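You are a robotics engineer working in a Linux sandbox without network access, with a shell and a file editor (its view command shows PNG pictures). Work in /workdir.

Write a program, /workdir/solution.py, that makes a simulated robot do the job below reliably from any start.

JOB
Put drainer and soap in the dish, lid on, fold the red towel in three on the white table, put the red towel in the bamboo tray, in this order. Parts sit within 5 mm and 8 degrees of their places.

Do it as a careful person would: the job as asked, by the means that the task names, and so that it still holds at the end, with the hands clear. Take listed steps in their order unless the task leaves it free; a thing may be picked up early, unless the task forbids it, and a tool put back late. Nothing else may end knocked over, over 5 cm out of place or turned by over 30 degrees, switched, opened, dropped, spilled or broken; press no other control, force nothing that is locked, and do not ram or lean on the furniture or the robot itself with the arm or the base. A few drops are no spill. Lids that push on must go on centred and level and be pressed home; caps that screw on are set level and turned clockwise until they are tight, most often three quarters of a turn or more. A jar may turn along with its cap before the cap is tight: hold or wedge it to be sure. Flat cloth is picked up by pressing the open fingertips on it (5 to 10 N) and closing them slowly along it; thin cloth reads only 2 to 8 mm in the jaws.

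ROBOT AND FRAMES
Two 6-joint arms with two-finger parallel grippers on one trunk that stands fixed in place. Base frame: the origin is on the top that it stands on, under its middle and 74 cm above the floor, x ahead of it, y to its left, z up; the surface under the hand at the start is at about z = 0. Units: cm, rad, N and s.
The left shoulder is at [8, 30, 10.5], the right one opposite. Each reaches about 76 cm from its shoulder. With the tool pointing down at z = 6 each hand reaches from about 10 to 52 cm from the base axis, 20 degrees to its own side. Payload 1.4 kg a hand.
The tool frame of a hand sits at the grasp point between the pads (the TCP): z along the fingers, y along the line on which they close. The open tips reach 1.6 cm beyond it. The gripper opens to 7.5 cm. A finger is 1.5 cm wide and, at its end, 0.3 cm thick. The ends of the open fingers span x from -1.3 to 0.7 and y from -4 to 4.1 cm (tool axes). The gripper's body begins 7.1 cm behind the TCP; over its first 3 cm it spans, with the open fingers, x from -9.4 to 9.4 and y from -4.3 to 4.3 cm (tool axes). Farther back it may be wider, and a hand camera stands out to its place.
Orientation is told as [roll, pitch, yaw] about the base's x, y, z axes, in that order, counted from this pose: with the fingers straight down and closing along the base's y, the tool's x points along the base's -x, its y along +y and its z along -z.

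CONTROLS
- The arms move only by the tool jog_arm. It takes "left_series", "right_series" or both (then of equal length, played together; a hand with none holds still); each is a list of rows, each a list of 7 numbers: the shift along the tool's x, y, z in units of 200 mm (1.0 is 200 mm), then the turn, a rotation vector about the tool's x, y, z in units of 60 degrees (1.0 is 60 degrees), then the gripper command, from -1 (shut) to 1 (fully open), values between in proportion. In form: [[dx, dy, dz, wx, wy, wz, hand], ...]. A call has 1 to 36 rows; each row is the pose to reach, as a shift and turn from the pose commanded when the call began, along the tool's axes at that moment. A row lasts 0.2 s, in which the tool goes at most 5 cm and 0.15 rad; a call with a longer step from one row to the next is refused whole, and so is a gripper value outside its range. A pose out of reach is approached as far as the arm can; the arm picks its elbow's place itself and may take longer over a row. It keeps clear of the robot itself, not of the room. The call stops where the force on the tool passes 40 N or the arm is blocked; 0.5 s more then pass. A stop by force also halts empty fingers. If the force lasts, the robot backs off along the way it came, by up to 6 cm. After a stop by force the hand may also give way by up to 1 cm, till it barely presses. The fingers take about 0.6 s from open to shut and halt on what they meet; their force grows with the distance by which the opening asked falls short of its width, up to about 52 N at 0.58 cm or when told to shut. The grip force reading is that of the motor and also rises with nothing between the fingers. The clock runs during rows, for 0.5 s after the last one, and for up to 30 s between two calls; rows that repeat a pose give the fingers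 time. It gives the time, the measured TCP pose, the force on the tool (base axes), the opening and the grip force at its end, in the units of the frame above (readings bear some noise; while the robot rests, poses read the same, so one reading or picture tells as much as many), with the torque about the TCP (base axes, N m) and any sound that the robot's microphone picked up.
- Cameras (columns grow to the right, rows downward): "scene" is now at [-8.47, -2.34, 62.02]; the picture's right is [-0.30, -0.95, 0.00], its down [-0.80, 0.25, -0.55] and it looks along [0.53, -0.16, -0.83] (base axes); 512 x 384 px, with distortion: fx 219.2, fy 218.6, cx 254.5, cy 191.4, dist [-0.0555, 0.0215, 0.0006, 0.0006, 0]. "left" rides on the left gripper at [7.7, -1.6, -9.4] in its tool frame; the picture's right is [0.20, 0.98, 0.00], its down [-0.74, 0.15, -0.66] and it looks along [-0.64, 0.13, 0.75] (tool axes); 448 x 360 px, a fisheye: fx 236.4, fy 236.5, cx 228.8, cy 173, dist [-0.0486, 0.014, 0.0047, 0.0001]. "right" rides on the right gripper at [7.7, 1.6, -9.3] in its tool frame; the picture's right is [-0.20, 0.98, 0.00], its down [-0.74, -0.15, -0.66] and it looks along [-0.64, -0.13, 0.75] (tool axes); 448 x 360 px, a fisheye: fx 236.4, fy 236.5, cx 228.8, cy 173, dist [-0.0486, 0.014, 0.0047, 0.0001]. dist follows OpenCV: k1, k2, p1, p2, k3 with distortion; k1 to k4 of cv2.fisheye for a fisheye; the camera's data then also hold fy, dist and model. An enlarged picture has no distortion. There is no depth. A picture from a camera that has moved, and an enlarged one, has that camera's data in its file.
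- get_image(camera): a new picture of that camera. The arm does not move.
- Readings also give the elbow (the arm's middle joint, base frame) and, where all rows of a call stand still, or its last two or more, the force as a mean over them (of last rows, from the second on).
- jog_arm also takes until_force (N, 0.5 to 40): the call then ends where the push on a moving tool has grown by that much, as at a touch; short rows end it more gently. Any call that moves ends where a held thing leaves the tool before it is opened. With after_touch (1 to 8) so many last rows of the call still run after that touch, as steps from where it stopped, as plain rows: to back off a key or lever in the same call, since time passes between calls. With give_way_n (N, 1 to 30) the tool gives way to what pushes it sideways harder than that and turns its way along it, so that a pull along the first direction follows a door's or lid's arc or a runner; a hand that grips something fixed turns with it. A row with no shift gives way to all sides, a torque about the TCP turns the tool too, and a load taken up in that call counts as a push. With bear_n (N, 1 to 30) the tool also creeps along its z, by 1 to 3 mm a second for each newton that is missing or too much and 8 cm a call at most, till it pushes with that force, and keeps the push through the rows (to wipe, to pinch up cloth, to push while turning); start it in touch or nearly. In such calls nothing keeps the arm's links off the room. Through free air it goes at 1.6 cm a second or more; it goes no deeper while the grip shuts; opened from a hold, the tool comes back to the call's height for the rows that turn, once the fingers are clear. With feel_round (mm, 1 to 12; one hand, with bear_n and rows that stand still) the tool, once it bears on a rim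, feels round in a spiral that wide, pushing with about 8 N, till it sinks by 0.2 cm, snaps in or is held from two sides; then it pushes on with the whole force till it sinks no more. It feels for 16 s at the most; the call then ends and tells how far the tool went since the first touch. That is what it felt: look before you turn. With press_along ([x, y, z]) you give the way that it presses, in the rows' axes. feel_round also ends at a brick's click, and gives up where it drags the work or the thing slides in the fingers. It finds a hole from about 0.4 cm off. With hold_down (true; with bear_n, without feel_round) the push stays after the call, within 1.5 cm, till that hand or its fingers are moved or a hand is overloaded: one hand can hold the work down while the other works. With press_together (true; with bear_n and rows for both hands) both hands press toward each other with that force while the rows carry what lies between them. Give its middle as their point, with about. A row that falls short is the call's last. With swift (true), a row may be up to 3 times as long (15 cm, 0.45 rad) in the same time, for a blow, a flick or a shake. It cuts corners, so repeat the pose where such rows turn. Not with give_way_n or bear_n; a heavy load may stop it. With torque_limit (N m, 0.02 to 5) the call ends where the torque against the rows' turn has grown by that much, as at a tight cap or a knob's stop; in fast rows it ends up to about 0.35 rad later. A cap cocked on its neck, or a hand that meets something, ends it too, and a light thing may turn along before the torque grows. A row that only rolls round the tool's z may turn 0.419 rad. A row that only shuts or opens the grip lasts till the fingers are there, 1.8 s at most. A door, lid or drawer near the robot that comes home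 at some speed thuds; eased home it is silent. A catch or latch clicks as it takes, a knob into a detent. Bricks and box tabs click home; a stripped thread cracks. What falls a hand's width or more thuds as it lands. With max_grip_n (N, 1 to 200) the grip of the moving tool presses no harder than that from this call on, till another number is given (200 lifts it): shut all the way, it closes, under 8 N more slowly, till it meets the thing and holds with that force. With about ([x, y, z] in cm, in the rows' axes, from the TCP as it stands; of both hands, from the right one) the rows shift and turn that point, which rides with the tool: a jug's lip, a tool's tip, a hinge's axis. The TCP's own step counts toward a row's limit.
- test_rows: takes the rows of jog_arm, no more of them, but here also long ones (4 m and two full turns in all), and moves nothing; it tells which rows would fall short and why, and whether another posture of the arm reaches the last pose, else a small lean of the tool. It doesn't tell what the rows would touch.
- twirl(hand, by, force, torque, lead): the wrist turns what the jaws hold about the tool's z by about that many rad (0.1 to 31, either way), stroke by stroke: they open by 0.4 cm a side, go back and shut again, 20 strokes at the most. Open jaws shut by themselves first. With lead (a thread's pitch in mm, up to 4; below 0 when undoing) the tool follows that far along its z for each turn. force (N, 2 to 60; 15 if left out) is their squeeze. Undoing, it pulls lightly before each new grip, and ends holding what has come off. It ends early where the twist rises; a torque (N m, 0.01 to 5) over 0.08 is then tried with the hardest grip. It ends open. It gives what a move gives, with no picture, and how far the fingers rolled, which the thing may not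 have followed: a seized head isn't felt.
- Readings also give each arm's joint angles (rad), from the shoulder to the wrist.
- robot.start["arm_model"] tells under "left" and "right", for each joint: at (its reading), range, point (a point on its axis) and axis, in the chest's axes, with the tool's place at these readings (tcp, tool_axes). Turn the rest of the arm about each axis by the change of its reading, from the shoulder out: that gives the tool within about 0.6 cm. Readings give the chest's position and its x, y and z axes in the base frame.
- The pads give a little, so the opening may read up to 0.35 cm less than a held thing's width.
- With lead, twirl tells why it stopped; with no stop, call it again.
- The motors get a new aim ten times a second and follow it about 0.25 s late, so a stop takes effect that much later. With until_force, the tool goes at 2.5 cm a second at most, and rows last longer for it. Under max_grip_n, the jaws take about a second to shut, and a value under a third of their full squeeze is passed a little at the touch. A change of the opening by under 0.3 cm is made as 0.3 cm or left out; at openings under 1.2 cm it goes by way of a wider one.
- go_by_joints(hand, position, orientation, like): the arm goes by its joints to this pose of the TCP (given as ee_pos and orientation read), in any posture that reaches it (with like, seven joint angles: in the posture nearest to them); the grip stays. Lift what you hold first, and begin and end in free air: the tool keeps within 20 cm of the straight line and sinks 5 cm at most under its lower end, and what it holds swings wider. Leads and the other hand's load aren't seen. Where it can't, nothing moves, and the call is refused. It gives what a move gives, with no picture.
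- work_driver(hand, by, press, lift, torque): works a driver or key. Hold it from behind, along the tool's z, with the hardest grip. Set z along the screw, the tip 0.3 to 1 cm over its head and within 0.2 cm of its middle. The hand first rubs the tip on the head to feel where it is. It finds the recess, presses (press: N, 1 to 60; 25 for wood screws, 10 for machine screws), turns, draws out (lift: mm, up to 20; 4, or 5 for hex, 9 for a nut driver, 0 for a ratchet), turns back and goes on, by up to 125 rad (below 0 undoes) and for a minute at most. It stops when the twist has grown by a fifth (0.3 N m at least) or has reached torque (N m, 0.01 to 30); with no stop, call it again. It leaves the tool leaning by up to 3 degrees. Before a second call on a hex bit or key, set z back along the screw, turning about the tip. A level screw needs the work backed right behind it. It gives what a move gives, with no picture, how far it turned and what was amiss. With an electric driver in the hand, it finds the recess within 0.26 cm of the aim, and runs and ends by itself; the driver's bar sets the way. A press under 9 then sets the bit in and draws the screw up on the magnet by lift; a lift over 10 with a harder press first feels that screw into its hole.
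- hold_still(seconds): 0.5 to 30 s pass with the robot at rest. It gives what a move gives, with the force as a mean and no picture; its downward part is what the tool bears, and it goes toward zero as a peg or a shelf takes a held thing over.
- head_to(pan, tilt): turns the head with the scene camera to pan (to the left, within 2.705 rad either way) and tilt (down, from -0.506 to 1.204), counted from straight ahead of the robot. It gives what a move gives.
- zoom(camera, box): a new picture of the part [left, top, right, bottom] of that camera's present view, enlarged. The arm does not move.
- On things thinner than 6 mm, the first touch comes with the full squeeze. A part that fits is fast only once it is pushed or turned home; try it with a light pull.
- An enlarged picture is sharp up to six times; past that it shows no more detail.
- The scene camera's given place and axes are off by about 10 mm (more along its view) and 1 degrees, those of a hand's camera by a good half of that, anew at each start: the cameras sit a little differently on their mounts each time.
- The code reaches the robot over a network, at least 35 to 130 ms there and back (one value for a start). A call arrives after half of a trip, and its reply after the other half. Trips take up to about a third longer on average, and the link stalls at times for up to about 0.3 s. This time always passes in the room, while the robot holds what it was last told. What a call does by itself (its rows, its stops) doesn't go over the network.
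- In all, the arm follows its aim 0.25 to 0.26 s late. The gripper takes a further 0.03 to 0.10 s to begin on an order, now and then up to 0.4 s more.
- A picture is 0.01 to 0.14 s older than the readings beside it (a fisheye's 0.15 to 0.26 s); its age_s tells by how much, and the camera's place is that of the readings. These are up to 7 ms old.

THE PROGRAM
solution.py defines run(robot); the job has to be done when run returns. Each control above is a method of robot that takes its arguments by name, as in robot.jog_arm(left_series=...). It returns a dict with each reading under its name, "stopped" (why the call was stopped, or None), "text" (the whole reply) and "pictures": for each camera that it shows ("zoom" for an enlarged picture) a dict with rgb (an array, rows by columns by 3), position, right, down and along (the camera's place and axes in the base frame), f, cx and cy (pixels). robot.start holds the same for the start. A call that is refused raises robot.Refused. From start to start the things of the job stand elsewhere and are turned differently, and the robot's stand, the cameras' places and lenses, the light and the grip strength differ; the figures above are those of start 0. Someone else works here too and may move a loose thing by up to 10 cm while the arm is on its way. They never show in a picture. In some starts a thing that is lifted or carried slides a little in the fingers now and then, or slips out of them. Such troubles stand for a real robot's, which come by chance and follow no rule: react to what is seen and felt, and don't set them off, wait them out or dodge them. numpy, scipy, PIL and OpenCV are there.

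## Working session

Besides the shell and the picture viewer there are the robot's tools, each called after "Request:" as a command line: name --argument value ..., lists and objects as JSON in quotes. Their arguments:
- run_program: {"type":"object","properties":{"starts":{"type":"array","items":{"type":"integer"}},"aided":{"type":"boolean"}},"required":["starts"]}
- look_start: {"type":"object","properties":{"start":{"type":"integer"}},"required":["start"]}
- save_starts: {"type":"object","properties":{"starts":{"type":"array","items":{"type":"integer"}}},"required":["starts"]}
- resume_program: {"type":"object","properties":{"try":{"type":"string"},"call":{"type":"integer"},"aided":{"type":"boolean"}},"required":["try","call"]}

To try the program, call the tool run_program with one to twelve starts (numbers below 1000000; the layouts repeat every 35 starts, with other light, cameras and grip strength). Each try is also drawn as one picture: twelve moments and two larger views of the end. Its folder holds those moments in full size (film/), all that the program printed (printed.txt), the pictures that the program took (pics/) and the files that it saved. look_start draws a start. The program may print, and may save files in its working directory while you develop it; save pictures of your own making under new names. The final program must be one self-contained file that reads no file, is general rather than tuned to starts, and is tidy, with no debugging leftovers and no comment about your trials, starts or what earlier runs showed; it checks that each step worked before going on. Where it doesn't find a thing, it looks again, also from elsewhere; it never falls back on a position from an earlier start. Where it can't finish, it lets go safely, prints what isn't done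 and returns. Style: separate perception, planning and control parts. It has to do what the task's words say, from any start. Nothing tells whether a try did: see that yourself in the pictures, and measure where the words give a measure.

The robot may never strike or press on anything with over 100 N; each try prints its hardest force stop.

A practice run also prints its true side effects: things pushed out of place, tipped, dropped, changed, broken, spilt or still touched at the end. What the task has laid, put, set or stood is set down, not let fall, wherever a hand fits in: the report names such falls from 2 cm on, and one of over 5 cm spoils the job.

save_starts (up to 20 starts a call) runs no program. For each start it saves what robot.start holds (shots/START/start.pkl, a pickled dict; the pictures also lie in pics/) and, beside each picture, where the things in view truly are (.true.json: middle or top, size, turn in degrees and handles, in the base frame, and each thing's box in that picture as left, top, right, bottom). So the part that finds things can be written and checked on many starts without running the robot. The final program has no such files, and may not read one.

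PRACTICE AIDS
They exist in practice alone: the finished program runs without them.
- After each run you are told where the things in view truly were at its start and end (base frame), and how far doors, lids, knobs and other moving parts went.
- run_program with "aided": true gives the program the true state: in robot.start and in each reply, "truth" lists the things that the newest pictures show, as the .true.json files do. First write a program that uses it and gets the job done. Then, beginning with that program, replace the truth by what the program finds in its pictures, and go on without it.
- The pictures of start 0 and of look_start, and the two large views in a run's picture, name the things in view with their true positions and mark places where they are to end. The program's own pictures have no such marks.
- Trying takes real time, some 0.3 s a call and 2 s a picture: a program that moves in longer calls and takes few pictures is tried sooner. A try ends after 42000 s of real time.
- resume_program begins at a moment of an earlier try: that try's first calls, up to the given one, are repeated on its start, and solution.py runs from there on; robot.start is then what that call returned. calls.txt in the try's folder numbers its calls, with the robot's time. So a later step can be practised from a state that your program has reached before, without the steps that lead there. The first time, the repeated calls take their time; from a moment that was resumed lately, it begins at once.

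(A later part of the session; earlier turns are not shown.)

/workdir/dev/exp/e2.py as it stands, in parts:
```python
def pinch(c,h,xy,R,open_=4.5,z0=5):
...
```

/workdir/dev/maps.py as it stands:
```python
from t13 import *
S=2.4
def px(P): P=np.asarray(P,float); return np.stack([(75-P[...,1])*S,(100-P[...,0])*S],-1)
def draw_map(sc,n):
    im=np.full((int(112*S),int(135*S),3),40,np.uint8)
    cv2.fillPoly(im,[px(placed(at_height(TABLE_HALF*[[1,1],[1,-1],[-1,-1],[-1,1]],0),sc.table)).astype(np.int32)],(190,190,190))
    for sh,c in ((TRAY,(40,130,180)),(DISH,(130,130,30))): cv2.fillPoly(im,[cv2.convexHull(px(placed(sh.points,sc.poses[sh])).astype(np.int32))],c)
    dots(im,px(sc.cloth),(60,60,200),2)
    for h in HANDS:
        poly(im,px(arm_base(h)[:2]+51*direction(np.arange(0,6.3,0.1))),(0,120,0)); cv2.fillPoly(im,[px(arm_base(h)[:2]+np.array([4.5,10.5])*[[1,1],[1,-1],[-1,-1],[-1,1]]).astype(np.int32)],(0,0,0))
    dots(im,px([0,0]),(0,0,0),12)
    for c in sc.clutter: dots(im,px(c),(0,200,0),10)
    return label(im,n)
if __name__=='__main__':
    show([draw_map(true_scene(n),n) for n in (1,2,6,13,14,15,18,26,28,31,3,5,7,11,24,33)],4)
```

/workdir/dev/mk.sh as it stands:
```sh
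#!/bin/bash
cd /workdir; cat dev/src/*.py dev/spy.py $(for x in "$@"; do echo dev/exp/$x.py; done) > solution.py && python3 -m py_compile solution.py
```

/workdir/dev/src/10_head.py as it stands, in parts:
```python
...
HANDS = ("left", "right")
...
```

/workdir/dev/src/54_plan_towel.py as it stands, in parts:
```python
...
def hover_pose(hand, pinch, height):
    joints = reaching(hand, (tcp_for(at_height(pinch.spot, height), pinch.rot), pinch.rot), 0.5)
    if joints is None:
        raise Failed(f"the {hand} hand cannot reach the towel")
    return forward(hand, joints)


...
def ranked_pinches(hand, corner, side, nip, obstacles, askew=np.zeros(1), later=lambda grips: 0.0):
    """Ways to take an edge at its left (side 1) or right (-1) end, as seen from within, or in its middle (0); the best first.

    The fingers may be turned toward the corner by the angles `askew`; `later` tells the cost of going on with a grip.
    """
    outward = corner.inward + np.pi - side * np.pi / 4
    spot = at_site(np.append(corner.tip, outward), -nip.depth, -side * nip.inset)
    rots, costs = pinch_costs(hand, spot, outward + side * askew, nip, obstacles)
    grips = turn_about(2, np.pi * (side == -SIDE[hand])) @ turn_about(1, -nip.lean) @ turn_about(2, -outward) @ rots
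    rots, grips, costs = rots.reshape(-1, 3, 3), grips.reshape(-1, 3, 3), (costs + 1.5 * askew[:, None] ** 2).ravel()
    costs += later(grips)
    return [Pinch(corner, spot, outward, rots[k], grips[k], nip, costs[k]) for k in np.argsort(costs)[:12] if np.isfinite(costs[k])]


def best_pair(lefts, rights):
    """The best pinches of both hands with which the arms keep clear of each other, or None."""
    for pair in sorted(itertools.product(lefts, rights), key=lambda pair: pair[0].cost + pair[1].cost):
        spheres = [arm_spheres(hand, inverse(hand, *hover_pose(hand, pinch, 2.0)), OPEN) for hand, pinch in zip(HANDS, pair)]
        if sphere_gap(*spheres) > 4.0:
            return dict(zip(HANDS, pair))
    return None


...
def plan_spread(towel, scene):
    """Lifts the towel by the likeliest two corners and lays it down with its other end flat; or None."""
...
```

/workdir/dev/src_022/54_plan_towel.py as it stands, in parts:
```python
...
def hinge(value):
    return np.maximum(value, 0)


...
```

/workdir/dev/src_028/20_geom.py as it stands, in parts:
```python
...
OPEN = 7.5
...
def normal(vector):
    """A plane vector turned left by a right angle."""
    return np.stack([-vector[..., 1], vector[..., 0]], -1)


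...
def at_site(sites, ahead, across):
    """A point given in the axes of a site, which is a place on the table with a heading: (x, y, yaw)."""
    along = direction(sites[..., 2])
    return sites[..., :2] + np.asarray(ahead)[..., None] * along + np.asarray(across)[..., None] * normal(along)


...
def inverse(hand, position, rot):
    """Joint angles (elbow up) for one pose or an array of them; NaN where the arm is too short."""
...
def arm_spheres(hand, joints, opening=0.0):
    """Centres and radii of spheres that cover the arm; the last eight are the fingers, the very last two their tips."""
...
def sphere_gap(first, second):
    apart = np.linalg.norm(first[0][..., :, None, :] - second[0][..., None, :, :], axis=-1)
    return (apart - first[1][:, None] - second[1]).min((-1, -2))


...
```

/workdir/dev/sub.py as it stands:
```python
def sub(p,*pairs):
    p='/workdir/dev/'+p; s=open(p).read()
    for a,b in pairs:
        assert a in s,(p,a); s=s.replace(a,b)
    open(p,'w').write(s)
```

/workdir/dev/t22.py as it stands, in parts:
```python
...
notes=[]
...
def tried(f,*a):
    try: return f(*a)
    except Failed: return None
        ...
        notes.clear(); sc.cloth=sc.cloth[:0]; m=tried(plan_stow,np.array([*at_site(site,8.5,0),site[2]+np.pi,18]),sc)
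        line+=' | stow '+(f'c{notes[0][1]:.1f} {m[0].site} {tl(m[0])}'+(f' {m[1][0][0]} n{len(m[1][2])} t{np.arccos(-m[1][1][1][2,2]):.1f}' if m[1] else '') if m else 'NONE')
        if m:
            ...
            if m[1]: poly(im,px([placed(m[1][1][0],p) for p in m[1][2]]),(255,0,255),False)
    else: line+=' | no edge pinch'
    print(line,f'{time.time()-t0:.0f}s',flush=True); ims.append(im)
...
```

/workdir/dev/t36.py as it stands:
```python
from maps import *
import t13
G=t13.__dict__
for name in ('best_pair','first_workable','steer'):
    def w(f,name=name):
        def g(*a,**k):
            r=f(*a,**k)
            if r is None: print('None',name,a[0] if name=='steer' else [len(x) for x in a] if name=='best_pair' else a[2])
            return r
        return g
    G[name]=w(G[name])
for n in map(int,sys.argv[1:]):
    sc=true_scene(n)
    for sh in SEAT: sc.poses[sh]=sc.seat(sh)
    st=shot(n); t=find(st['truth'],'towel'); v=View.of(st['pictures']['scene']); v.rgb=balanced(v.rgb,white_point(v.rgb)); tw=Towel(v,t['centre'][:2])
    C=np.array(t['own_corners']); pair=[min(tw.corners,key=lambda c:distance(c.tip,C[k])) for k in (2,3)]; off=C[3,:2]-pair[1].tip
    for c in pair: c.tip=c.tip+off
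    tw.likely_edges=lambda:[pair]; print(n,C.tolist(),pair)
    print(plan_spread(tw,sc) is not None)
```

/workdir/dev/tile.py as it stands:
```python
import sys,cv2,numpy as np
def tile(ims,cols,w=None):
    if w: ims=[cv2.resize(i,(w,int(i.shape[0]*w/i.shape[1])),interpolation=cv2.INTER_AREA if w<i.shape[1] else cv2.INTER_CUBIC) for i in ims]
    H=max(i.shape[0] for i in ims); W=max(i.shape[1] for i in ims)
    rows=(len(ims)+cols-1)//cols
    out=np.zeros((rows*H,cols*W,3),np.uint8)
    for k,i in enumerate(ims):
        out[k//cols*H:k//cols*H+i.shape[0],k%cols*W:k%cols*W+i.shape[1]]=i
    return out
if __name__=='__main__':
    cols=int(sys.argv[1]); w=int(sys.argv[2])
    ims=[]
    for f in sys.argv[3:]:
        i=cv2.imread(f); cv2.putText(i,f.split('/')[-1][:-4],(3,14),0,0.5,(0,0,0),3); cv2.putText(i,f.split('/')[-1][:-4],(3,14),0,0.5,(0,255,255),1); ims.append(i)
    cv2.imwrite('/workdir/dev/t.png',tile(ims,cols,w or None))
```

```bash
cd /workdir/dev && python3 - <<'EOF'
from sub import sub
sub('src/54_plan_towel.py',('''    for pair in sorted(itertools.product(lefts, rights), key=lambda pair: pair[0].cost + pair[1].cost):
        spheres = [arm_spheres(hand, inverse(hand, *hover_pose(hand, pinch, 2.0)), OPEN) for hand, pinch in zip(HANDS, pair)]
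        if sphere_gap(*spheres) > 4.0:
            return dict(zip(HANDS, pair))
    return None
''','''    if not lefts or not rights:
        return None
    left, right = (arm_spheres(hand, [inverse(hand, *hover_pose(hand, pinch, 2.0)) for pinch in pinches], OPEN)
                   for hand, pinches in zip(HANDS, (lefts, rights)))
    gaps = sphere_gap((left[0][:, None], left[1]), right)
    costs = np.add.outer(*([pinch.cost for pinch in pinches] for pinches in (lefts, rights))) + 0.8 * hinge(4.5 - gaps)
    first, second = np.unravel_index(np.where(gaps > 2.5, costs, np.inf).argmin(), gaps.shape)
    return dict(left=lefts[first], right=rights[second]) if gaps.max() > 2.5 else None
'''),("np.argsort(costs)[:12] if","np.argsort(costs)[:70] if"))
sub('t36.py',("print(plan_spread(tw,sc) is not None)","m=plan_spread(tw,sc); print(m and [(p.cost,np.arccos(-p.rot[2,2]),p.spot) for p in m.pinches.values()])"),("; print(n,C.tolist(),pair)",""))
EOF
python3 t36.py 24 33 7| uniq -c; ls -d ../runs/*start{24,59,94,33,68} 2>/dev/null
```

```text
      1 None best_pair [0, 70]
      1 [(np.float64(0.6719199999999997), np.float64(0.3128184783181926), array([ 18.23, -18.08])), (np.float64(0.7759199999999994), np.float64(0.5073589745917012), array([ 40.34, -22.1 ]))]
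      1 [(np.float64(0.34272837917801424), np.float64(0.2190699728020841), array([19.86, 20.13])), (np.float64(2.094148161651292), np.float64(0.5073589745917012), array([39.36, 13.75]))]
      1 None best_pair [24, 63]
      1 [(np.float64(0.9163547980259114), np.float64(0.5073589745917012), array([21.95,  1.09])), (np.float64(0.193354798025912), np.float64(0.08999999999999977), array([ 37.5, -10.7]))]
../runs/019_start33
../runs/020_start33
../runs/022_start94
../runs/023_start68
```

```bash
cd /workdir/dev && python3 - <<'EOF'
from sub import sub
sub('t22.py',('''    else: line+=' | no edge pinch\'''','''        rng=np.random.default_rng(n); line+=' |'
        for k in range(3):
            notes.clear(); s2=site+rng.normal(size=3)*[2,2,0.1]; m=tried(plan_stow,np.array([*at_site(s2,8.5,0),s2[2]+np.pi,18]),sc); line+=f' {notes[0][1]:.1f}' if m else ' NONE'
    else: line+=' | no edge pinch\''''))
EOF
./mk.sh p2; (OMP_NUM_THREADS=1 python3 t22.py > /tmp/t22.txt 2>&1 &) ; sleep 1
```

```text
(no output)
```

Request:
run_program --starts '[36,49,61,59,103,40,44,47,52,54,56,66]' --aided true

```text
start 36: the program ran to its end; ended at 351 s after 301 calls; force stops 0; side effects: none; picture: runs/030_start36/film.png
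truly, at the start (base frame, cm): teal soap dish middle [29.5, -15.7, 0.7], turned 160.0 degrees; slatted soap drainer middle [28.7, 4.7, 0.7], turned 119.0 degrees; purple soap bar middle [47.3, -7.7, 1.0], turned 30.0 degrees; teal china lid middle [14.7, 13.3, 3.2], turned -87.0 degrees; red towel middle [52.7, 8.2, 2.0], its own corners [[66.3, 2.8, 0.7], [55.3, 14.6, 0.3], [37.9, 21.7, 1.7], [48.6, -3.7, 0.3]], 29% lying open; white table top [45.7, 22.0, 0.0], turned 32.0 degrees; bamboo tray inside top [78.5, 42.1, 0.6], turned 44.0 degrees; bamboo tray middle [78.5, 42.1, 1.4], turned 44.0 degrees
truly, at the end (base frame, cm): teal soap dish middle [29.6, -15.3, 0.7], turned 160.0 degrees; teal china lid middle [29.8, -15.2, 3.7], turned -19.0 degrees; red towel middle [79.0, 39.2, 1.5], its own corners [[94.2, 33.4, 1.8], [73.9, 54.7, 2.5], [62.9, 46.0, 0.9], [80.4, 22.7, 0.9]], 37% lying open; white table top [45.7, 22.0, 0.0], turned 32.0 degrees; bamboo tray inside top [78.0, 40.3, 0.6], turned 40.0 degrees

start 49: the program ran to its end; ended at 429 s after 334 calls; force stops 0; side effects: none; picture: runs/030_start49/film.png
truly, at the start (base frame, cm): teal soap dish middle [30.6, -2.9, 0.7], turned -41.0 degrees; slatted soap drainer middle [23.9, -24.2, 0.7], turned -176.0 degrees; purple soap bar middle [37.5, -14.3, 1.0], turned 139.0 degrees; teal china lid middle [10.6, 6.8, 3.2], turned -64.0 degrees; red towel middle [49.3, 19.3, 2.0], its own corners [[61.2, 23.9, 0.3], [48.6, 26.5, 0.3], [40.8, 25.8, 2.6], [51.7, 6.0, 0.3]], 27% lying open; white table top [41.8, 23.9, 0.0], turned 36.0 degrees; bamboo tray inside top [66.5, 40.6, 0.6], turned 29.0 degrees; bamboo tray middle [66.5, 40.6, 1.4], turned 29.0 degrees
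truly, at the end (base frame, cm): teal soap dish middle [30.6, -2.9, 0.7], turned -41.0 degrees; teal china lid middle [30.6, -2.8, 3.7], turned -41.0 degrees; red towel middle [68.8, 38.9, 1.8], its own corners [[79.1, 28.6, 2.3], [65.6, 54.1, 2.3], [55.5, 47.5, 0.9], [70.3, 25.3, 0.8]], 35% lying open; white table top [41.8, 23.9, 0.0], turned 36.0 degrees; bamboo tray inside top [68.6, 39.6, 0.6], turned 29.0 degrees

start 61: the program ran to its end; ended at 384 s after 299 calls; force stops 0; side effects: none; picture: runs/030_start61/film.png
truly, at the start (base frame, cm): teal soap dish middle [26.8, 7.2, 0.7], turned 145.0 degrees; slatted soap drainer middle [42.6, -14.2, 0.7], turned -50.0 degrees; purple soap bar middle [32.8, -5.0, 1.0], turned -18.0 degrees; teal china lid middle [21.4, -15.1, 3.2], turned 0.0 degrees; red towel middle [49.5, 18.4, 2.1], its own corners [[63.7, 17.4, 0.6], [49.8, 25.3, 0.3], [42.3, 27.7, 3.6], [48.5, 5.8, 0.3]], 25% lying open; white table top [41.7, 24.4, 0.0], turned 47.0 degrees; bamboo tray inside top [70.5, 52.0, 0.6], turned 40.0 degrees; bamboo tray middle [70.5, 52.0, 1.4], turned 40.0 degrees
truly, at the end (base frame, cm): teal soap dish middle [26.8, 7.2, 0.7], turned 145.0 degrees; teal china lid middle [26.7, 7.2, 3.7], turned -33.0 degrees; red towel middle [69.6, 51.9, 1.6], its own corners [[74.9, 37.3, 0.9], [54.3, 58.2, 1.2], [66.8, 67.7, 0.9], [85.7, 45.1, 1.0]], 37% lying open; white table top [41.7, 24.4, 0.0], turned 47.0 degrees; bamboo tray inside top [69.0, 51.5, 0.6], turned 37.0 degrees

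start 59: the program ran to its end; ended at 223 s after 197 calls; force stops 0; side effects: none; picture: runs/030_start59/film.png
truly, at the start (base frame, cm): teal soap dish middle [39.0, -50.8, 0.7], turned -43.0 degrees; slatted soap drainer middle [19.6, -24.3, 0.7], turned 81.0 degrees; purple soap bar middle [51.4, -26.9, 1.0], turned 135.0 degrees; teal china lid middle [12.3, -48.5, 3.2], turned 62.0 degrees; red towel middle [34.0, -12.0, 1.9], its own corners [[45.4, -3.4, 0.3], [30.3, -5.8, 0.3], [14.8, -16.6, 3.2], [42.4, -23.3, 0.3]], 32% lying open; white table top [26.1, -8.2, 0.0], turned 77.0 degrees; bamboo tray inside top [44.7, 19.2, 0.6], turned 67.0 degrees; bamboo tray middle [44.7, 19.2, 1.4], turned 67.0 degrees; lint roller middle [9.1, 53.0, 2.6], turned 81.0 degrees
truly, at the end (base frame, cm): teal soap dish middle [38.9, -51.0, 0.7], turned -43.0 degrees; teal china lid middle [39.1, -51.0, 3.7], turned 137.0 degrees; red towel middle [43.2, 18.7, 1.7], its own corners [[59.9, 20.2, 3.0], [32.9, 29.7, 3.0], [26.5, 14.7, 0.9], [54.5, 8.2, 0.9]], 34% lying open; white table top [26.1, -8.2, 0.0], turned 77.0 degrees; bamboo tray inside top [44.7, 19.1, 0.6], turned 67.0 degrees

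start 103: the program ran to its end; ended at 453 s after 375 calls; force stops 0; side effects: none; picture: runs/030_start103/film.png
truly, at the start (base frame, cm): teal soap dish middle [55.4, -7.5, 0.7], turned -146.0 degrees; slatted soap drainer middle [49.3, 6.4, 0.7], turned -156.0 degrees; purple soap bar middle [34.1, -0.1, 1.0], turned 1.0 degrees; teal china lid middle [21.4, -14.1, 3.2], turned 85.0 degrees; red towel middle [32.0, 22.3, 2.0], its own corners [[42.1, 32.2, 0.3], [27.3, 27.1, 0.3], [22.2, 22.8, 3.0], [41.5, 12.7, 0.3]], 26% lying open; white table top [27.1, 20.7, 0.0], turned 101.0 degrees; bamboo tray inside top [21.7, 58.9, 0.6], turned 95.0 degrees; succulent middle [11.2, -44.6, 5.3], turned 101.0 degrees; bamboo tray middle [21.7, 58.9, 1.4], turned 95.0 degrees
truly, at the end (base frame, cm): teal soap dish middle [55.3, -7.5, 0.7], turned -145.0 degrees; slatted soap drainer middle [55.4, -7.1, 1.3], turned -144.0 degrees; purple soap bar middle [50.0, -3.7, 1.2], turned 36.0 degrees; teal china lid middle [42.1, 0.1, 3.2], turned 40.0 degrees; red towel middle [32.0, 22.3, 2.0], its own corners [[42.1, 32.2, 0.3], [27.3, 27.1, 0.3], [22.2, 22.8, 3.0], [41.5, 12.7, 0.3]], 26% lying open; white table top [27.1, 20.7, 0.0], turned 101.0 degrees; bamboo tray inside top [21.7, 58.9, 0.6], turned 95.0 degrees

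start 40: the program ran to its end; ended at 271 s after 224 calls; force stops 0; side effects: none; picture: runs/030_start40/film.png
truly, at the start (base frame, cm): teal soap dish middle [21.1, -16.4, 0.7], turned 158.0 degrees; slatted soap drainer middle [41.8, -44.5, 0.7], turned -177.0 degrees; purple soap bar middle [36.4, -21.0, 1.0], turned -88.0 degrees; teal china lid middle [50.3, -22.2, 3.2], turned 103.0 degrees; red towel middle [35.7, 5.6, 2.0], its own corners [[49.5, 8.9, 0.4], [34.1, 12.3, 0.3], [28.0, 11.3, 3.3], [37.4, -7.2, 0.3]], 26% lying open; white table top [30.7, 6.9, 0.0], turned 77.0 degrees; bamboo tray inside top [40.4, 37.5, 0.6], turned 59.0 degrees; bamboo tray middle [40.4, 37.5, 1.4], turned 59.0 degrees
truly, at the end (base frame, cm): teal soap dish middle [21.0, -16.4, 0.7], turned 158.0 degrees; teal china lid middle [20.9, -16.3, 3.7], turned 158.0 degrees; red towel middle [41.2, 37.7, 1.5], its own corners [[57.8, 37.7, 1.3], [32.2, 51.3, 2.3], [24.3, 36.7, 0.9], [49.2, 22.5, 0.9]], 37% lying open; white table top [30.7, 6.9, 0.0], turned 77.0 degrees; bamboo tray inside top [40.8, 36.6, 0.6], turned 59.0 degrees; bamboo tray middle [40.8, 36.6, 1.4], turned 59.0 degrees

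start 44: the program ran to its end; ended at 278 s after 226 calls; force stops 0; side effects: none; picture: runs/030_start44/film.png
truly, at the start (base frame, cm): teal soap dish middle [41.8, -15.7, 0.7], turned 109.0 degrees; slatted soap drainer middle [50.6, -37.3, 0.7], turned 159.0 degrees; purple soap bar middle [55.2, -19.0, 1.0], turned 115.0 degrees; teal china lid middle [25.2, -30.7, 3.2], turned -128.0 degrees; red towel middle [34.5, 7.0, 2.0], its own corners [[43.5, 17.7, 0.3], [29.3, 11.6, 0.3], [24.9, 7.8, 3.2], [45.0, -2.6, 0.3]], 28% lying open; white table top [28.2, 8.1, 0.0], turned 92.0 degrees; bamboo tray inside top [34.6, 44.5, 0.6], turned 87.0 degrees; bamboo tray middle [34.6, 44.5, 1.4], turned 87.0 degrees
truly, at the end (base frame, cm): teal soap dish middle [42.1, -15.6, 0.7], turned 109.0 degrees; teal china lid middle [42.2, -15.4, 3.7], turned -71.0 degrees; red towel middle [34.1, 44.8, 1.4], its own corners [[19.6, 36.4, 1.8], [48.7, 37.8, 1.6], [48.6, 54.1, 1.7], [19.4, 53.2, 0.9]], 38% lying open; white table top [28.2, 8.1, 0.0], turned 92.0 degrees; bamboo tray inside top [34.9, 45.6, 0.6], turned 91.0 degrees

start 47: the program ran to its end; ended at 319 s after 265 calls; force stops 0; side effects: none; picture: runs/030_start47/film.png
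truly, at the start (base frame, cm): teal soap dish middle [31.3, -19.4, 0.7], turned 164.0 degrees; slatted soap drainer middle [41.5, -44.3, 0.7], turned -56.0 degrees; purple soap bar middle [49.3, -25.2, 1.0], turned 137.0 degrees; teal china lid middle [27.2, -34.6, 3.2], turned 0.0 degrees; red towel middle [31.6, 5.6, 2.0], its own corners [[43.5, 12.9, 0.3], [28.8, 12.0, 0.4], [11.4, 3.5, 0.8], [36.9, -6.1, 0.3]], 30% lying open; white table top [25.0, 4.0, 0.0], turned 78.0 degrees; bamboo tray inside top [41.5, 42.9, 0.6], turned 66.0 degrees; bamboo tray middle [41.5, 42.9, 1.4], turned 66.0 degrees
truly, at the end (base frame, cm): teal soap dish middle [31.5, -18.9, 0.7], turned 165.0 degrees; teal china lid middle [31.5, -19.0, 3.7], turned -15.0 degrees; red towel middle [43.8, 43.5, 1.7], its own corners [[60.1, 43.0, 3.1], [34.2, 56.7, 2.1], [27.1, 41.1, 0.9], [54.0, 32.8, 0.9]], 34% lying open; white table top [25.0, 4.0, 0.0], turned 78.0 degrees; bamboo tray inside top [42.8, 43.3, 0.6], turned 63.0 degrees

start 52: the program ran to its end; ended at 264 s after 244 calls; force stops 0; side effects: none; picture: runs/030_start52/film.png
truly, at the start (base frame, cm): teal soap dish middle [44.0, -26.3, 0.7], turned 109.0 degrees; slatted soap drainer middle [39.0, -44.6, 0.7], turned -94.0 degrees; purple soap bar middle [55.0, -30.2, 1.0], turned -86.0 degrees; teal china lid middle [18.9, -24.1, 3.2], turned 73.0 degrees; red towel middle [35.1, 3.8, 1.9], its own corners [[47.3, 11.3, 0.3], [31.4, 10.0, 0.3], [24.4, 6.3, 3.0], [42.2, -7.6, 0.3]], 27% lying open; white table top [31.4, 3.9, 0.0], turned 76.0 degrees; bamboo tray inside top [48.7, 39.8, 0.6], turned 66.0 degrees; bamboo tray middle [48.7, 39.8, 1.4], turned 66.0 degrees
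truly, at the end (base frame, cm): teal soap dish middle [43.6, -26.5, 0.7], turned 109.0 degrees; teal china lid middle [43.8, -26.5, 3.7], turned 109.0 degrees; red towel middle [46.2, 39.8, 1.5], its own corners [[63.0, 39.5, 2.8], [36.6, 52.8, 2.4], [29.3, 38.3, 1.5], [56.3, 27.9, 0.9]], 35% lying open; white table top [31.4, 3.9, 0.0], turned 76.0 degrees; bamboo tray inside top [47.3, 39.7, 0.6], turned 65.0 degrees

start 54: the program ran to its end; ended at 352 s after 314 calls; force stops 0; side effects: none; picture: runs/030_start54/film.png
truly, at the start (base frame, cm): teal soap dish middle [51.2, -31.8, 0.7], turned -11.0 degrees; slatted soap drainer middle [56.8, -16.9, 0.7], turned -13.0 degrees; purple soap bar middle [47.9, -8.7, 1.0], turned 28.0 degrees; teal china lid middle [23.1, -9.0, 3.2], turned 31.0 degrees; red towel middle [32.6, 6.8, 2.0], its own corners [[42.2, 16.8, 0.3], [27.6, 11.5, 0.3], [21.4, 7.6, 3.1], [41.1, -3.2, 0.3]], 27% lying open; white table top [29.0, 11.7, 0.0], turned 92.0 degrees; bamboo tray inside top [29.4, 52.0, 0.6], turned 85.0 degrees; bamboo tray middle [29.4, 52.0, 1.4], turned 85.0 degrees; succulent middle [3.3, -50.3, 5.3], turned 92.0 degrees
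truly, at the end (base frame, cm): teal soap dish middle [51.2, -31.8, 0.7], turned -11.0 degrees; teal china lid middle [51.4, -31.8, 3.7], turned -11.0 degrees; red towel middle [23.9, 50.5, 1.7], its own corners [[39.6, 55.7, 2.7], [10.9, 58.4, 3.3], [8.4, 43.8, 0.9], [37.5, 42.8, 0.9]], 33% lying open; white table top [29.0, 11.7, 0.0], turned 92.0 degrees; bamboo tray inside top [26.4, 50.6, 0.6], turned 83.0 degrees

start 56: the program ran to its end; ended at 281 s after 238 calls; force stops 0; side effects: none; picture: runs/030_start56/film.png
truly, at the start (base frame, cm): teal soap dish middle [19.3, -46.3, 0.7], turned 12.0 degrees; slatted soap drainer middle [49.5, -34.2, 0.7], turned 48.0 degrees; purple soap bar middle [45.0, -21.5, 1.0], turned 3.0 degrees; teal china lid middle [25.6, -28.6, 3.2], turned 146.0 degrees; red towel middle [37.4, -4.5, 2.0], its own corners [[43.8, 8.5, 0.8], [31.1, -1.1, 0.3], [27.8, -8.1, 3.0], [49.1, -10.4, 0.3]], 27% lying open; white table top [26.8, -3.4, 0.0], turned 90.0 degrees; bamboo tray inside top [39.8, 30.3, 0.6], turned 105.0 degrees; bamboo tray middle [39.8, 30.3, 1.4], turned 105.0 degrees
truly, at the end (base frame, cm): teal soap dish middle [19.4, -46.3, 0.7], turned 12.0 degrees; teal china lid middle [19.5, -46.5, 3.7], turned -168.0 degrees; red towel middle [40.5, 29.5, 1.4], its own corners [[29.7, 16.9, 2.0], [56.9, 28.3, 2.3], [50.8, 43.2, 0.9], [23.7, 32.6, 0.9]], 37% lying open; white table top [26.8, -3.4, 0.0], turned 90.0 degrees; bamboo tray inside top [39.7, 29.4, 0.6], turned 109.0 degrees; bamboo tray middle [39.7, 29.4, 1.4], turned 109.0 degrees

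start 66: the program ran to its end; ended at 284 s after 241 calls; force stops 0; side effects: none; picture: runs/030_start66/film.png
truly, at the start (base frame, cm): teal soap dish middle [16.5, -13.5, 0.7], turned -15.0 degrees; slatted soap drainer middle [36.0, 2.1, 0.7], turned 9.0 degrees; purple soap bar middle [29.8, 14.1, 1.0], turned 44.0 degrees; teal china lid middle [8.8, 12.9, 3.2], turned -20.0 degrees; red towel middle [50.6, 12.9, 2.0], its own corners [[61.6, 3.2, 1.1], [55.4, 18.3, 0.3], [41.9, 31.0, 0.9], [42.4, 2.5, 0.3]], 30% lying open; white table top [45.2, 27.8, 0.0], turned 34.0 degrees; bamboo tray inside top [70.4, 37.1, 0.6], turned 54.0 degrees; bamboo tray middle [70.4, 37.1, 1.4], turned 54.0 degrees
truly, at the end (base frame, cm): teal soap dish middle [16.4, -14.1, 0.7], turned -15.0 degrees; teal china lid middle [16.6, -14.3, 3.7], turned -15.0 degrees; red towel middle [71.2, 35.4, 1.5], its own corners [[87.9, 32.6, 0.9], [64.6, 50.6, 1.2], [55.0, 38.6, 0.9], [78.1, 21.9, 0.9]], 35% lying open; white table top [45.2, 27.8, 0.0], turned 34.0 degrees; bamboo tray inside top [70.6, 35.5, 0.6], turned 51.0 degrees
```

```bash
cd /workdir; cat dev/sum.sh; W=130 dev/sum.sh 030 'failed|FAILED|CRASH|PARTS|tray off| M end| ! ' 30; python3 dev/tile.py 6 320 $(for d in runs/030_*; do ls $d/*towel.jpg 2>/dev/null | tail -1; done); grep NONE /tmp/t22.txt
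```

```text
#!/bin/bash
# sum.sh RUN PATTERN [N]
for d in $(ls -d /workdir/runs/$1_start* | sort -t t -k 3 -n); do echo "== ${d##*start} $(tail -1 $d/out.txt | cut -d' ' -f1,2)"; grep -E "$2" $d/out.txt | cut -c1-${W:-170} | head -${3:-12}; done
== 36 301 350s/934
87 77s/165 PARTS [[0.15,0.16,0.65,0.00,0],[0.03,-0.09,1.95,0.00,0],[-0.15,-0.16,0.55,0.00,0]]
113 119s/326 ! jog_arm  [right hand out of reach, approached as far as the arm can: row 10 (row 10: joint 6 at its end (1 is at th
205 243s/701 tray off [-18.62,-23.43] -46.30
220 262s/748 tray off [-1.25,-4.41] -6.46
235 279s/785 tray off [-0.56,-3.06] -4.63
250 297s/817 tray off [-0.56,-2.69] -4.84
265 315s/850 tray off [-0.5,-2.33] -4.44
280 333s/892 tray off [-0.58,-2.14] -4.48
301 350s/934 M end [[-9.47,-15.03],[-7.9,14.07]] [[7.97,-15.7],[6.12,13.67]] len 29.14 29.42 0.37 3.00
== 40 224 269s/770
86 81s/169 PARTS [[0.00,0.00,0.65,0.00,0],[0.22,-0.02,1.95,0.00,0],[0.13,-0.06,0.55,0.00,0]]
203 249s/720 tray off [-10.11,-8.13] -45.62
218 269s/765 tray off [0.33,-0.83] -0.10
224 269s/770 M end [[-7.76,-14.46],[-8.41,14.19]] [[9.7,-14.01],[8.17,14.94]] len 28.66 28.99 0.37 3.30
== 44 226 276s/760
89 86s/140 PARTS [[0.09,-0.03,0.65,0.00,0],[0.03,0.09,1.95,0.00,0],[0.16,-0.16,0.55,0.00,0]]
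205 257s/709 tray off [6.96,-8.5] 46.94
220 276s/755 tray off [0.22,1.12] 3.51
226 276s/760 M end [[-8.04,-13.66],[-8.93,15.46]] [[8.26,-13.85],[7.87,15.37]] len 29.13 29.21 0.38 3.70
== 47 265 317s/832
89 80s/157 PARTS [[0.17,0.15,0.65,0.00,0],[0.12,-0.07,1.95,-1.00,0],[-0.03,0.10,0.55,0.00,0]]
169 201s/511 failed the fingers did not close on the tray's rim
177 210s/528 failed the tray is not where it should be
229 277s/734 tray off [-8.11,-1.03] -55.68
244 299s/794 tray off [2.51,1.08] -3.91
259 317s/827 tray off [1.3,0.38] -2.35
265 317s/832 M end [[-4.27,-14.75],[-9.09,12.99]] [[7.59,-15.55],[8.04,13.75]] len 28.15 29.30 0.34 3.60
== 49 334 428s/1099
85 80s/133 PARTS [[-0.15,-0.13,0.65,0.00,0],[-0.08,-0.07,1.95,0.00,0],[-0.07,0.08,0.55,0.00,0]]
163 206s/549 failed the tray is not where it should be
189 240s/603 failed the tray is not where it should be
241 307s/828 tray off [-8.26,-24.27] -26.87
250 320s/849 failed the fingers did not close on the tray's rim
253 324s/856 tray off [-8.29,-24.28] -26.83
268 344s/908 tray off [1.99,-2.28] -5.60
283 366s/962 tray off [2.72,-1.65] -5.24
298 387s/1008 tray off [3.2,-1.23] -5.03
313 409s/1056 tray off [3.13,-0.79] -3.96
334 428s/1099 M end [[-5.45,-13.33],[-7.63,13.26]] [[3.85,-14.71],[4.41,14.14]] len 26.68 28.85 0.35 4.60
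== 52 244 263s/729
16 12s/33 failed the drainer is not where it should be
107 86s/177 PARTS [[0.09,-0.03,0.65,0.00,0],[-0.03,0.22,1.95,0.00,0],[-0.07,-0.19,0.55,0.00,0]]
223 243s/675 tray off [-15.82,-3.17] -46.87
238 263s/725 tray off [-1.44,-0.06] -1.65
244 263s/729 M end [[-6.89,-13.14],[-8.88,15.72]] [[6.45,-14.31],[7.35,15.23]] len 28.93 29.56 0.35 4.50
== 54 314 351s/940
98 80s/150 PARTS [[-0.02,0.10,0.65,-1.00,0],[0.02,0.41,1.95,-1.00,0],[0.20,0.04,0.55,0.00,0]]
123 117s/294 ! jog_arm  [right hand out of reach, approached as far as the arm can: row 1 (row 1: the arm can't take that pose fro
150 160s/412 ! jog_arm stopped in row 4 (right hand): the held thing left the tool; the commanded pose is now the measured one 
184 206s/587 failed the tray is not where it should be
192 214s/601 failed the tray is not where it should be
200 222s/615 failed the tray is not where it should be
208 230s/628 failed the tray is not where it should be
216 238s/641 failed the tray is not where it should be
268 301s/836 tray off [3.17,-19.89] -68.42
283 322s/894 tray off [-3.03,-1.39] -2.47
285 325s/898 failed the tray is not where it should be
288 328s/903 tray off [-3.03,-1.39] -2.48
290 331s/908 failed the tray is not where it should be
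293 333s/913 tray off [-3.03,-1.39] -2.46
295 337s/917 failed the tray is not where it should be
298 339s/921 tray off [-3.02,-1.39] -2.47
300 342s/924 failed the tray is not where it should be
303 345s/929 tray off [-3.03,-1.39] -2.46
305 348s/932 failed the tray is not where it should be
314 351s/940 M end [[-6.39,-11.97],[-8.94,17.04]] [[6.67,-12.48],[5.85,16.34]] len 29.12 28.83 0.33 3.40
== 56 238 280s/799
93 81s/175 PARTS [[-0.20,0.04,0.65,0.00,0],[-0.27,0.16,1.95,-1.00,0],[0.06,-0.22,0.55,0.00,0]]
165 193s/542 failed the tray is not where it should be
217 258s/734 tray off [-8.89,0.12] 80.52
232 280s/795 tray off [-0.04,-0.97] 3.26
238 280s/799 M end [[-6.64,-15.9],[-8.56,13.52]] [[9.43,-14.99],[8.23,14.09]] len 29.49 29.10 0.37 2.80
== 59 197 222s/669
93 85s/179 PARTS [[-0.14,0.15,0.65,0.00,0],[-0.13,0.43,1.95,-2.00,0],[0.15,0.14,0.55,0.00,0]]
197 222s/669 M end [[-6.2,-13.28],[-11.16,15.03]] [[6.95,-13.56],[5.15,15.0]] len 28.74 28.62 0.34 3.50
== 61 299 383s/1125
96 83s/179 PARTS [[-0.08,-0.06,0.65,-1.00,0],[0.00,0.00,1.95,0.00,0],[0.11,-0.16,0.55,0.00,0]]
145 163s/450 ! jog_arm  [right hand out of reach, approached as far as the arm can: row 6 (row 6: joint 6 at its end (1 is at the 
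146 163s/451 failed the towel has slipped or caught
160 199s/564 ! jog_arm  [left hand out of reach, approached as far as the arm can: row 16 (row 16: joint 4 at its end (1 is at the
160 199s/564 failed an arm was stopped on its way
248 323s/975 tray off [-39.49,-14.21] -9.87
263 345s/1040 tray off [-3.34,-1.96] -4.68
278 364s/1080 tray off [-1.97,-0.86] -3.39
293 383s/1121 tray off [-1.46,-0.51] -2.46
299 383s/1125 M end [[-3.83,-14.89],[-7.71,14.2]] [[9.49,-15.16],[7.99,14.26]] len 29.35 29.46 0.37 3.70
== 66 241 283s/828
89 79s/170 PARTS [[-0.10,-0.03,0.65,0.00,0],[-0.12,0.07,1.95,-1.00,0],[0.24,-0.14,0.55,0.00,0]]
205 245s/726 tray off [-13.52,-22.57] -79.35
220 265s/783 tray off [-1.13,-3.75] -5.39
235 283s/823 tray off [0.16,-1.56] -3.29
241 283s/828 M end [[-5.85,-14.39],[-7.41,14.07]] [[8.63,-15.27],[7.96,14.17]] len 28.50 29.44 0.35 3.70
== 103 
375 451s/1011 FAILED Traceback (most recent call last):
26 | fold [36.  2.  0.] c5.1 [0.1, 0.1] | stow c6.0 [37.5  40.    3.21] [0.3, 0.5] l n13 t0.5 | NONE 7.1 6.7 20s
```

View /workdir/dev/t.png

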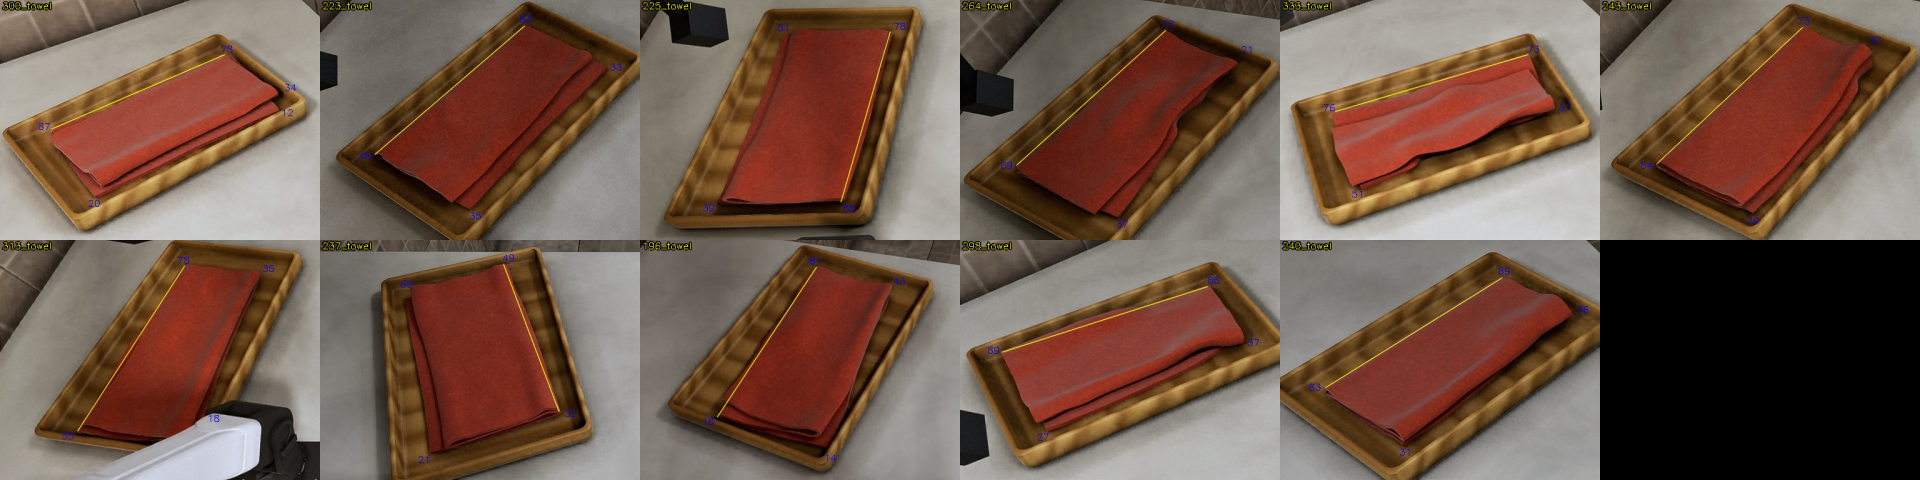

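```bash
cd /workdir && W=150 dev/sum.sh 030 'fit tray| rim | slid | slide ' 40 | awk '/==/{p=($2==47||$2==49||$2==54||$2==36)} p' | head -90; python3 dev/tile.py 6 320 $(ls runs/030_start47/*tray.jpg | head -3; ls runs/030_start49/*tray.jpg | head -5; ls runs/030_start54/*tray.jpg | sed -n '1p;6p;8p'; ls runs/030_start56/*tray.jpg | head -1)
```

```text
== 36 301 350s/934
158 185s/534 slide left [18.0,8.82,2.83] 0.60 [78.39,42.12,3.91] [60.39,15.12,3.08]
160 191s/539 fit tray 0.84 0.67 [0.38,1.16,0.46] [3.66,-1.78,-2.53]
163 194s/542 rim 0.81 [17.72,8.7,2.96]
165 198s/551 slid [-0.02,1.73,-0.66] [0.06,0.02,0.05] 0.78 [6.30,2.10,-2.20]
205 243s/701 slide left [18.0,8.82,2.83] 0.60 [59.77,18.68,3.11] [78.39,42.12,3.91]
207 247s/706 fit tray 1.00 0.56 [-0.56,0.59,-0.53] [4.44,-0.73,-2.53]
210 250s/711 rim 0.78 [17.74,8.54,2.64]
212 255s/732 slid [-0.71,-2.35,-0.66] [-0.06,0.07,-0.11] 0.81 [-12.60,-5.00,-2.50]
220 262s/748 slide left [18.0,8.82,2.83] 0.60 [77.13,37.71,3.8] [78.39,42.12,3.91]
222 265s/752 fit tray 1.00 0.66 [0.2,0.57,0.3] [4.55,-1.3,-2.47]
225 268s/757 rim 0.78 [17.76,8.78,2.7]
227 272s/771 slid [0.06,-1.45,-0.61] [-0.02,0.04,-0.07] 0.78 [-15.00,-5.70,-2.50]
235 279s/785 slide left [18.0,8.82,2.83] 0.60 [77.82,39.06,3.83] [78.39,42.12,3.91]
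237 282s/789 fit tray 0.97 0.65 [0.02,0.4,0.38] [4.23,-1.17,-2.75]
240 286s/794 rim 0.78 [17.77,8.73,2.68]
242 290s/806 slid [0.07,-1.1,-0.57] [-0.01,0.03,-0.06] 0.78 [-8.30,-3.60,-3.50]
250 297s/817 slide left [18.0,8.82,2.83] 0.60 [77.83,39.43,3.83] [78.39,42.12,3.91]
252 300s/822 fit tray 1.00 0.67 [0.18,0.6,0.29] [4.63,-1.15,-2.47]
255 304s/828 rim 0.78 [17.79,8.66,2.67]
257 308s/838 slid [0.06,-0.89,-0.58] [-0.02,0.03,-0.05] 0.78 [-9.00,-2.10,-3.20]
265 315s/850 slide left [18.0,8.82,2.83] 0.60 [77.89,39.79,3.84] [78.39,42.12,3.91]
267 318s/855 fit tray 0.95 0.65 [0.03,0.55,0.35] [4.1,-1.08,-2.58]
270 321s/861 rim 0.78 [17.73,8.68,2.7]
272 325s/875 slid [-0.01,-0.68,-0.61] [-0.01,0.03,-0.05] 0.78 [-15.70,-4.00,-2.90]
280 333s/892 slide left [18.0,8.82,2.83] 0.60 [77.81,39.98,3.84] [78.39,42.12,3.91]
282 336s/897 fit tray 1.00 0.66 [-0.1,0.33,0.28] [4.49,-0.71,-2.51]
285 339s/904 rim 0.78 [17.93,8.71,2.58]
287 344s/915 slid [0.02,-0.63,-0.49] [-0.01,0.03,-0.05] 0.78 [-8.90,-2.60,-2.70]
== 47 265 317s/832
160 188s/496 slide left [3.56,-12.0,3.05] 0.10 [41.5,43.0,4.29] [29.5,40.0,3.45]
162 194s/502 fit tray 1.00 0.22 [0.32,1.66,-0.52] [2.08,1.29,-3.38]
165 198s/506 rim 0.00 [3.15,-11.82,4.14]
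175 204s/521 slide left [3.56,-12.0,3.05] 0.10 [41.33,42.65,4.29] [29.33,39.65,3.45]
177 210s/528 fit tray 1.00 0.16 [0.31,1.3,-0.65] [2.26,0.92,-2.08]
183 214s/541 slide left [-0.1,12.0,3.05] 0.00 [41.33,42.65,4.29] [32.33,39.65,3.24]
185 219s/546 fit tray 0.85 0.41 [2.16,-0.56,0.64] [1.53,-1.23,0.18]
188 223s/549 rim 0.78 [-0.01,12.12,2.9]
190 230s/561 slid [-0.61,0.44,-0.1] [0.01,0.01,0.05] 0.78 [3.10,1.10,-1.00]
229 277s/734 slide left [-0.1,12.0,3.05] 0.00 [33.38,41.97,3.31] [41.5,43.0,4.29]
231 282s/738 fit tray 1.00 0.38 [-0.33,2.2,0.13] [0.73,-0.2,0.04]
234 286s/746 rim 0.78 [-0.19,12.14,2.81]
236 292s/779 slid [0.68,0.05,-0.09] [0.01,-0.02,-0.06] 0.78 [-4.50,-0.60,-1.90]
244 299s/794 slide left [-0.1,12.0,3.05] 0.00 [44.0,44.08,4.22] [41.5,43.0,4.29]
246 303s/799 fit tray 0.85 0.42 [2.08,-0.55,0.66] [1.61,-1.28,0.37]
249 306s/804 rim 0.78 [-0.05,12.19,3.01]
251 310s/814 slid [0.59,0.24,-0.38] [0.01,-0.02,-0.04] 0.78 [5.40,0.60,-1.60]
== 49 334 428s/1099
161 198s/542 slide left [3.92,12.0,3.0] 0.20 [67.0,40.93,3.66] [58.0,16.93,3.24]
163 206s/549 fit tray 0.24 0.35 [0.29,0.91,-0.05] [-0.1,-0.27,-0.28]
169 210s/560 slide left [3.92,12.0,3.0] 0.20 [67.01,40.93,3.66] [58.01,16.93,3.24]
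171 217s/567 fit tray 0.61 0.24 [0.88,1.47,-0.02] [0.56,-1.07,0.54]
174 220s/570 rim 0.85 [3.68,11.81,3.6]
176 225s/579 slid [1.58,1.36,-0.34] [0.04,-0.03,0.08] 0.78 [5.80,1.90,-1.20]
187 233s/597 slide left [0.06,12.0,3.05] 0.10 [61.51,20.43,3.32] [55.51,14.43,3.11]
189 240s/603 fit tray 0.00 0.20 [2.24,-2.0,0.0] [0.0,0.0,0.0]
195 243s/612 slide left [0.06,12.0,3.05] 0.10 [61.49,20.44,3.32] [55.49,14.44,3.11]
197 250s/619 fit tray 0.71 0.40 [1.26,-2.21,0.05] [-0.17,0.09,-1.45]
200 254s/624 rim 0.88 [0.09,11.71,2.68]
202 258s/633 slid [1.09,0.97,-0.22] [0.03,-0.05,0.06] 0.78 [2.80,0.50,-0.30]
241 307s/828 slide left [3.92,12.0,3.0] 0.20 [58.75,16.66,3.19] [67.0,40.93,3.66]
243 312s/836 fit tray 0.56 0.26 [1.3,0.62,0.07] [0.44,-1.37,4.51]
246 316s/843 rim 0.00 [3.83,12.83,5.16]
253 324s/856 slide left [3.92,12.0,3.0] 0.20 [58.71,16.66,3.19] [67.0,40.93,3.66]
255 328s/861 fit tray 0.75 0.38 [-0.31,2.29,0.05] [0.12,-0.11,-1.86]
258 332s/868 rim 0.95 [3.95,12.09,2.91]
260 336s/884 slid [1.12,-0.47,0.65] [0.02,-0.06,-0.08] 0.78 [-6.70,-4.90,-1.20]
268 344s/908 slide left [4.22,12.0,2.88] 0.40 [68.99,38.66,3.56] [67.0,40.93,3.66]
270 349s/915 fit tray 0.89 0.39 [0.54,1.36,-0.13] [-0.28,-0.72,-1.73]
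273 353s/927 rim 0.85 [4.11,11.49,3.68]
275 357s/944 slid [0.73,-0.39,-0.27] [0.02,-0.05,-0.06] 0.78 [8.00,1.00,0.20]
283 366s/962 slide left [0.85,12.0,2.81] 0.50 [69.72,39.28,3.56] [67.0,40.93,3.66]
285 371s/968 fit tray 0.94 0.38 [0.15,2.79,0.03] [0.24,-0.3,-1.79]
288 374s/978 rim 0.92 [0.7,11.81,3.4]
290 379s/993 slid [1.0,-0.06,-0.13] [0.03,-0.07,-0.05] 0.78 [7.90,2.50,-0.20]
298 387s/1008 slide left [0.99,12.0,2.71] 0.60 [70.2,39.7,3.57] [67.0,40.93,3.66]
300 392s/1014 fit tray 0.90 0.31 [1.38,-0.36,-0.0] [-0.02,0.02,-1.66]
303 396s/1022 rim 0.88 [0.86,11.52,3.61]
305 401s/1040 slid [0.81,0.14,-0.19] [0.03,-0.06,-0.04] 0.78 [6.90,1.90,-1.00]
313 409s/1056 slide left [18.0,8.53,2.96] 0.40 [70.14,40.14,3.59] [67.0,40.93,3.66]
315 413s/1060 fit tray 0.92 0.52 [2.46,1.98,0.03] [1.72,-0.2,-0.47]
318 416s/1066 rim 0.82 [17.57,8.63,3.3]
320 421s/1079 slid [0.8,-0.25,-0.32] [-0.02,-0.02,-0.03] 0.78 [8.10,4.60,0.90]
== 54 314 351s/940
182 201s/582 slide left [0.1,-12.0,3.05] 0.00 [29.47,52.15,1.49] [32.47,34.15,0.44]
184 206s/587 fit tray 0.21 0.34 [0.7,-3.04,-0.16] [-0.41,0.32,-1.76]
190 209s/595 slide left [0.1,-12.0,3.05] 0.00 [29.49,52.15,1.49] [32.49,31.15,0.23]
192 214s/601 fit tray 0.19 0.38 [0.72,-2.88,-0.14] [-0.35,0.3,-1.67]
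198 217s/610 slide left [0.1,-12.0,3.05] 0.00 [29.47,52.17,1.49] [32.47,31.17,0.23]
200 222s/615 fit tray 0.19 0.39 [0.72,-2.88,-0.14] [-0.35,0.26,-1.46]
```

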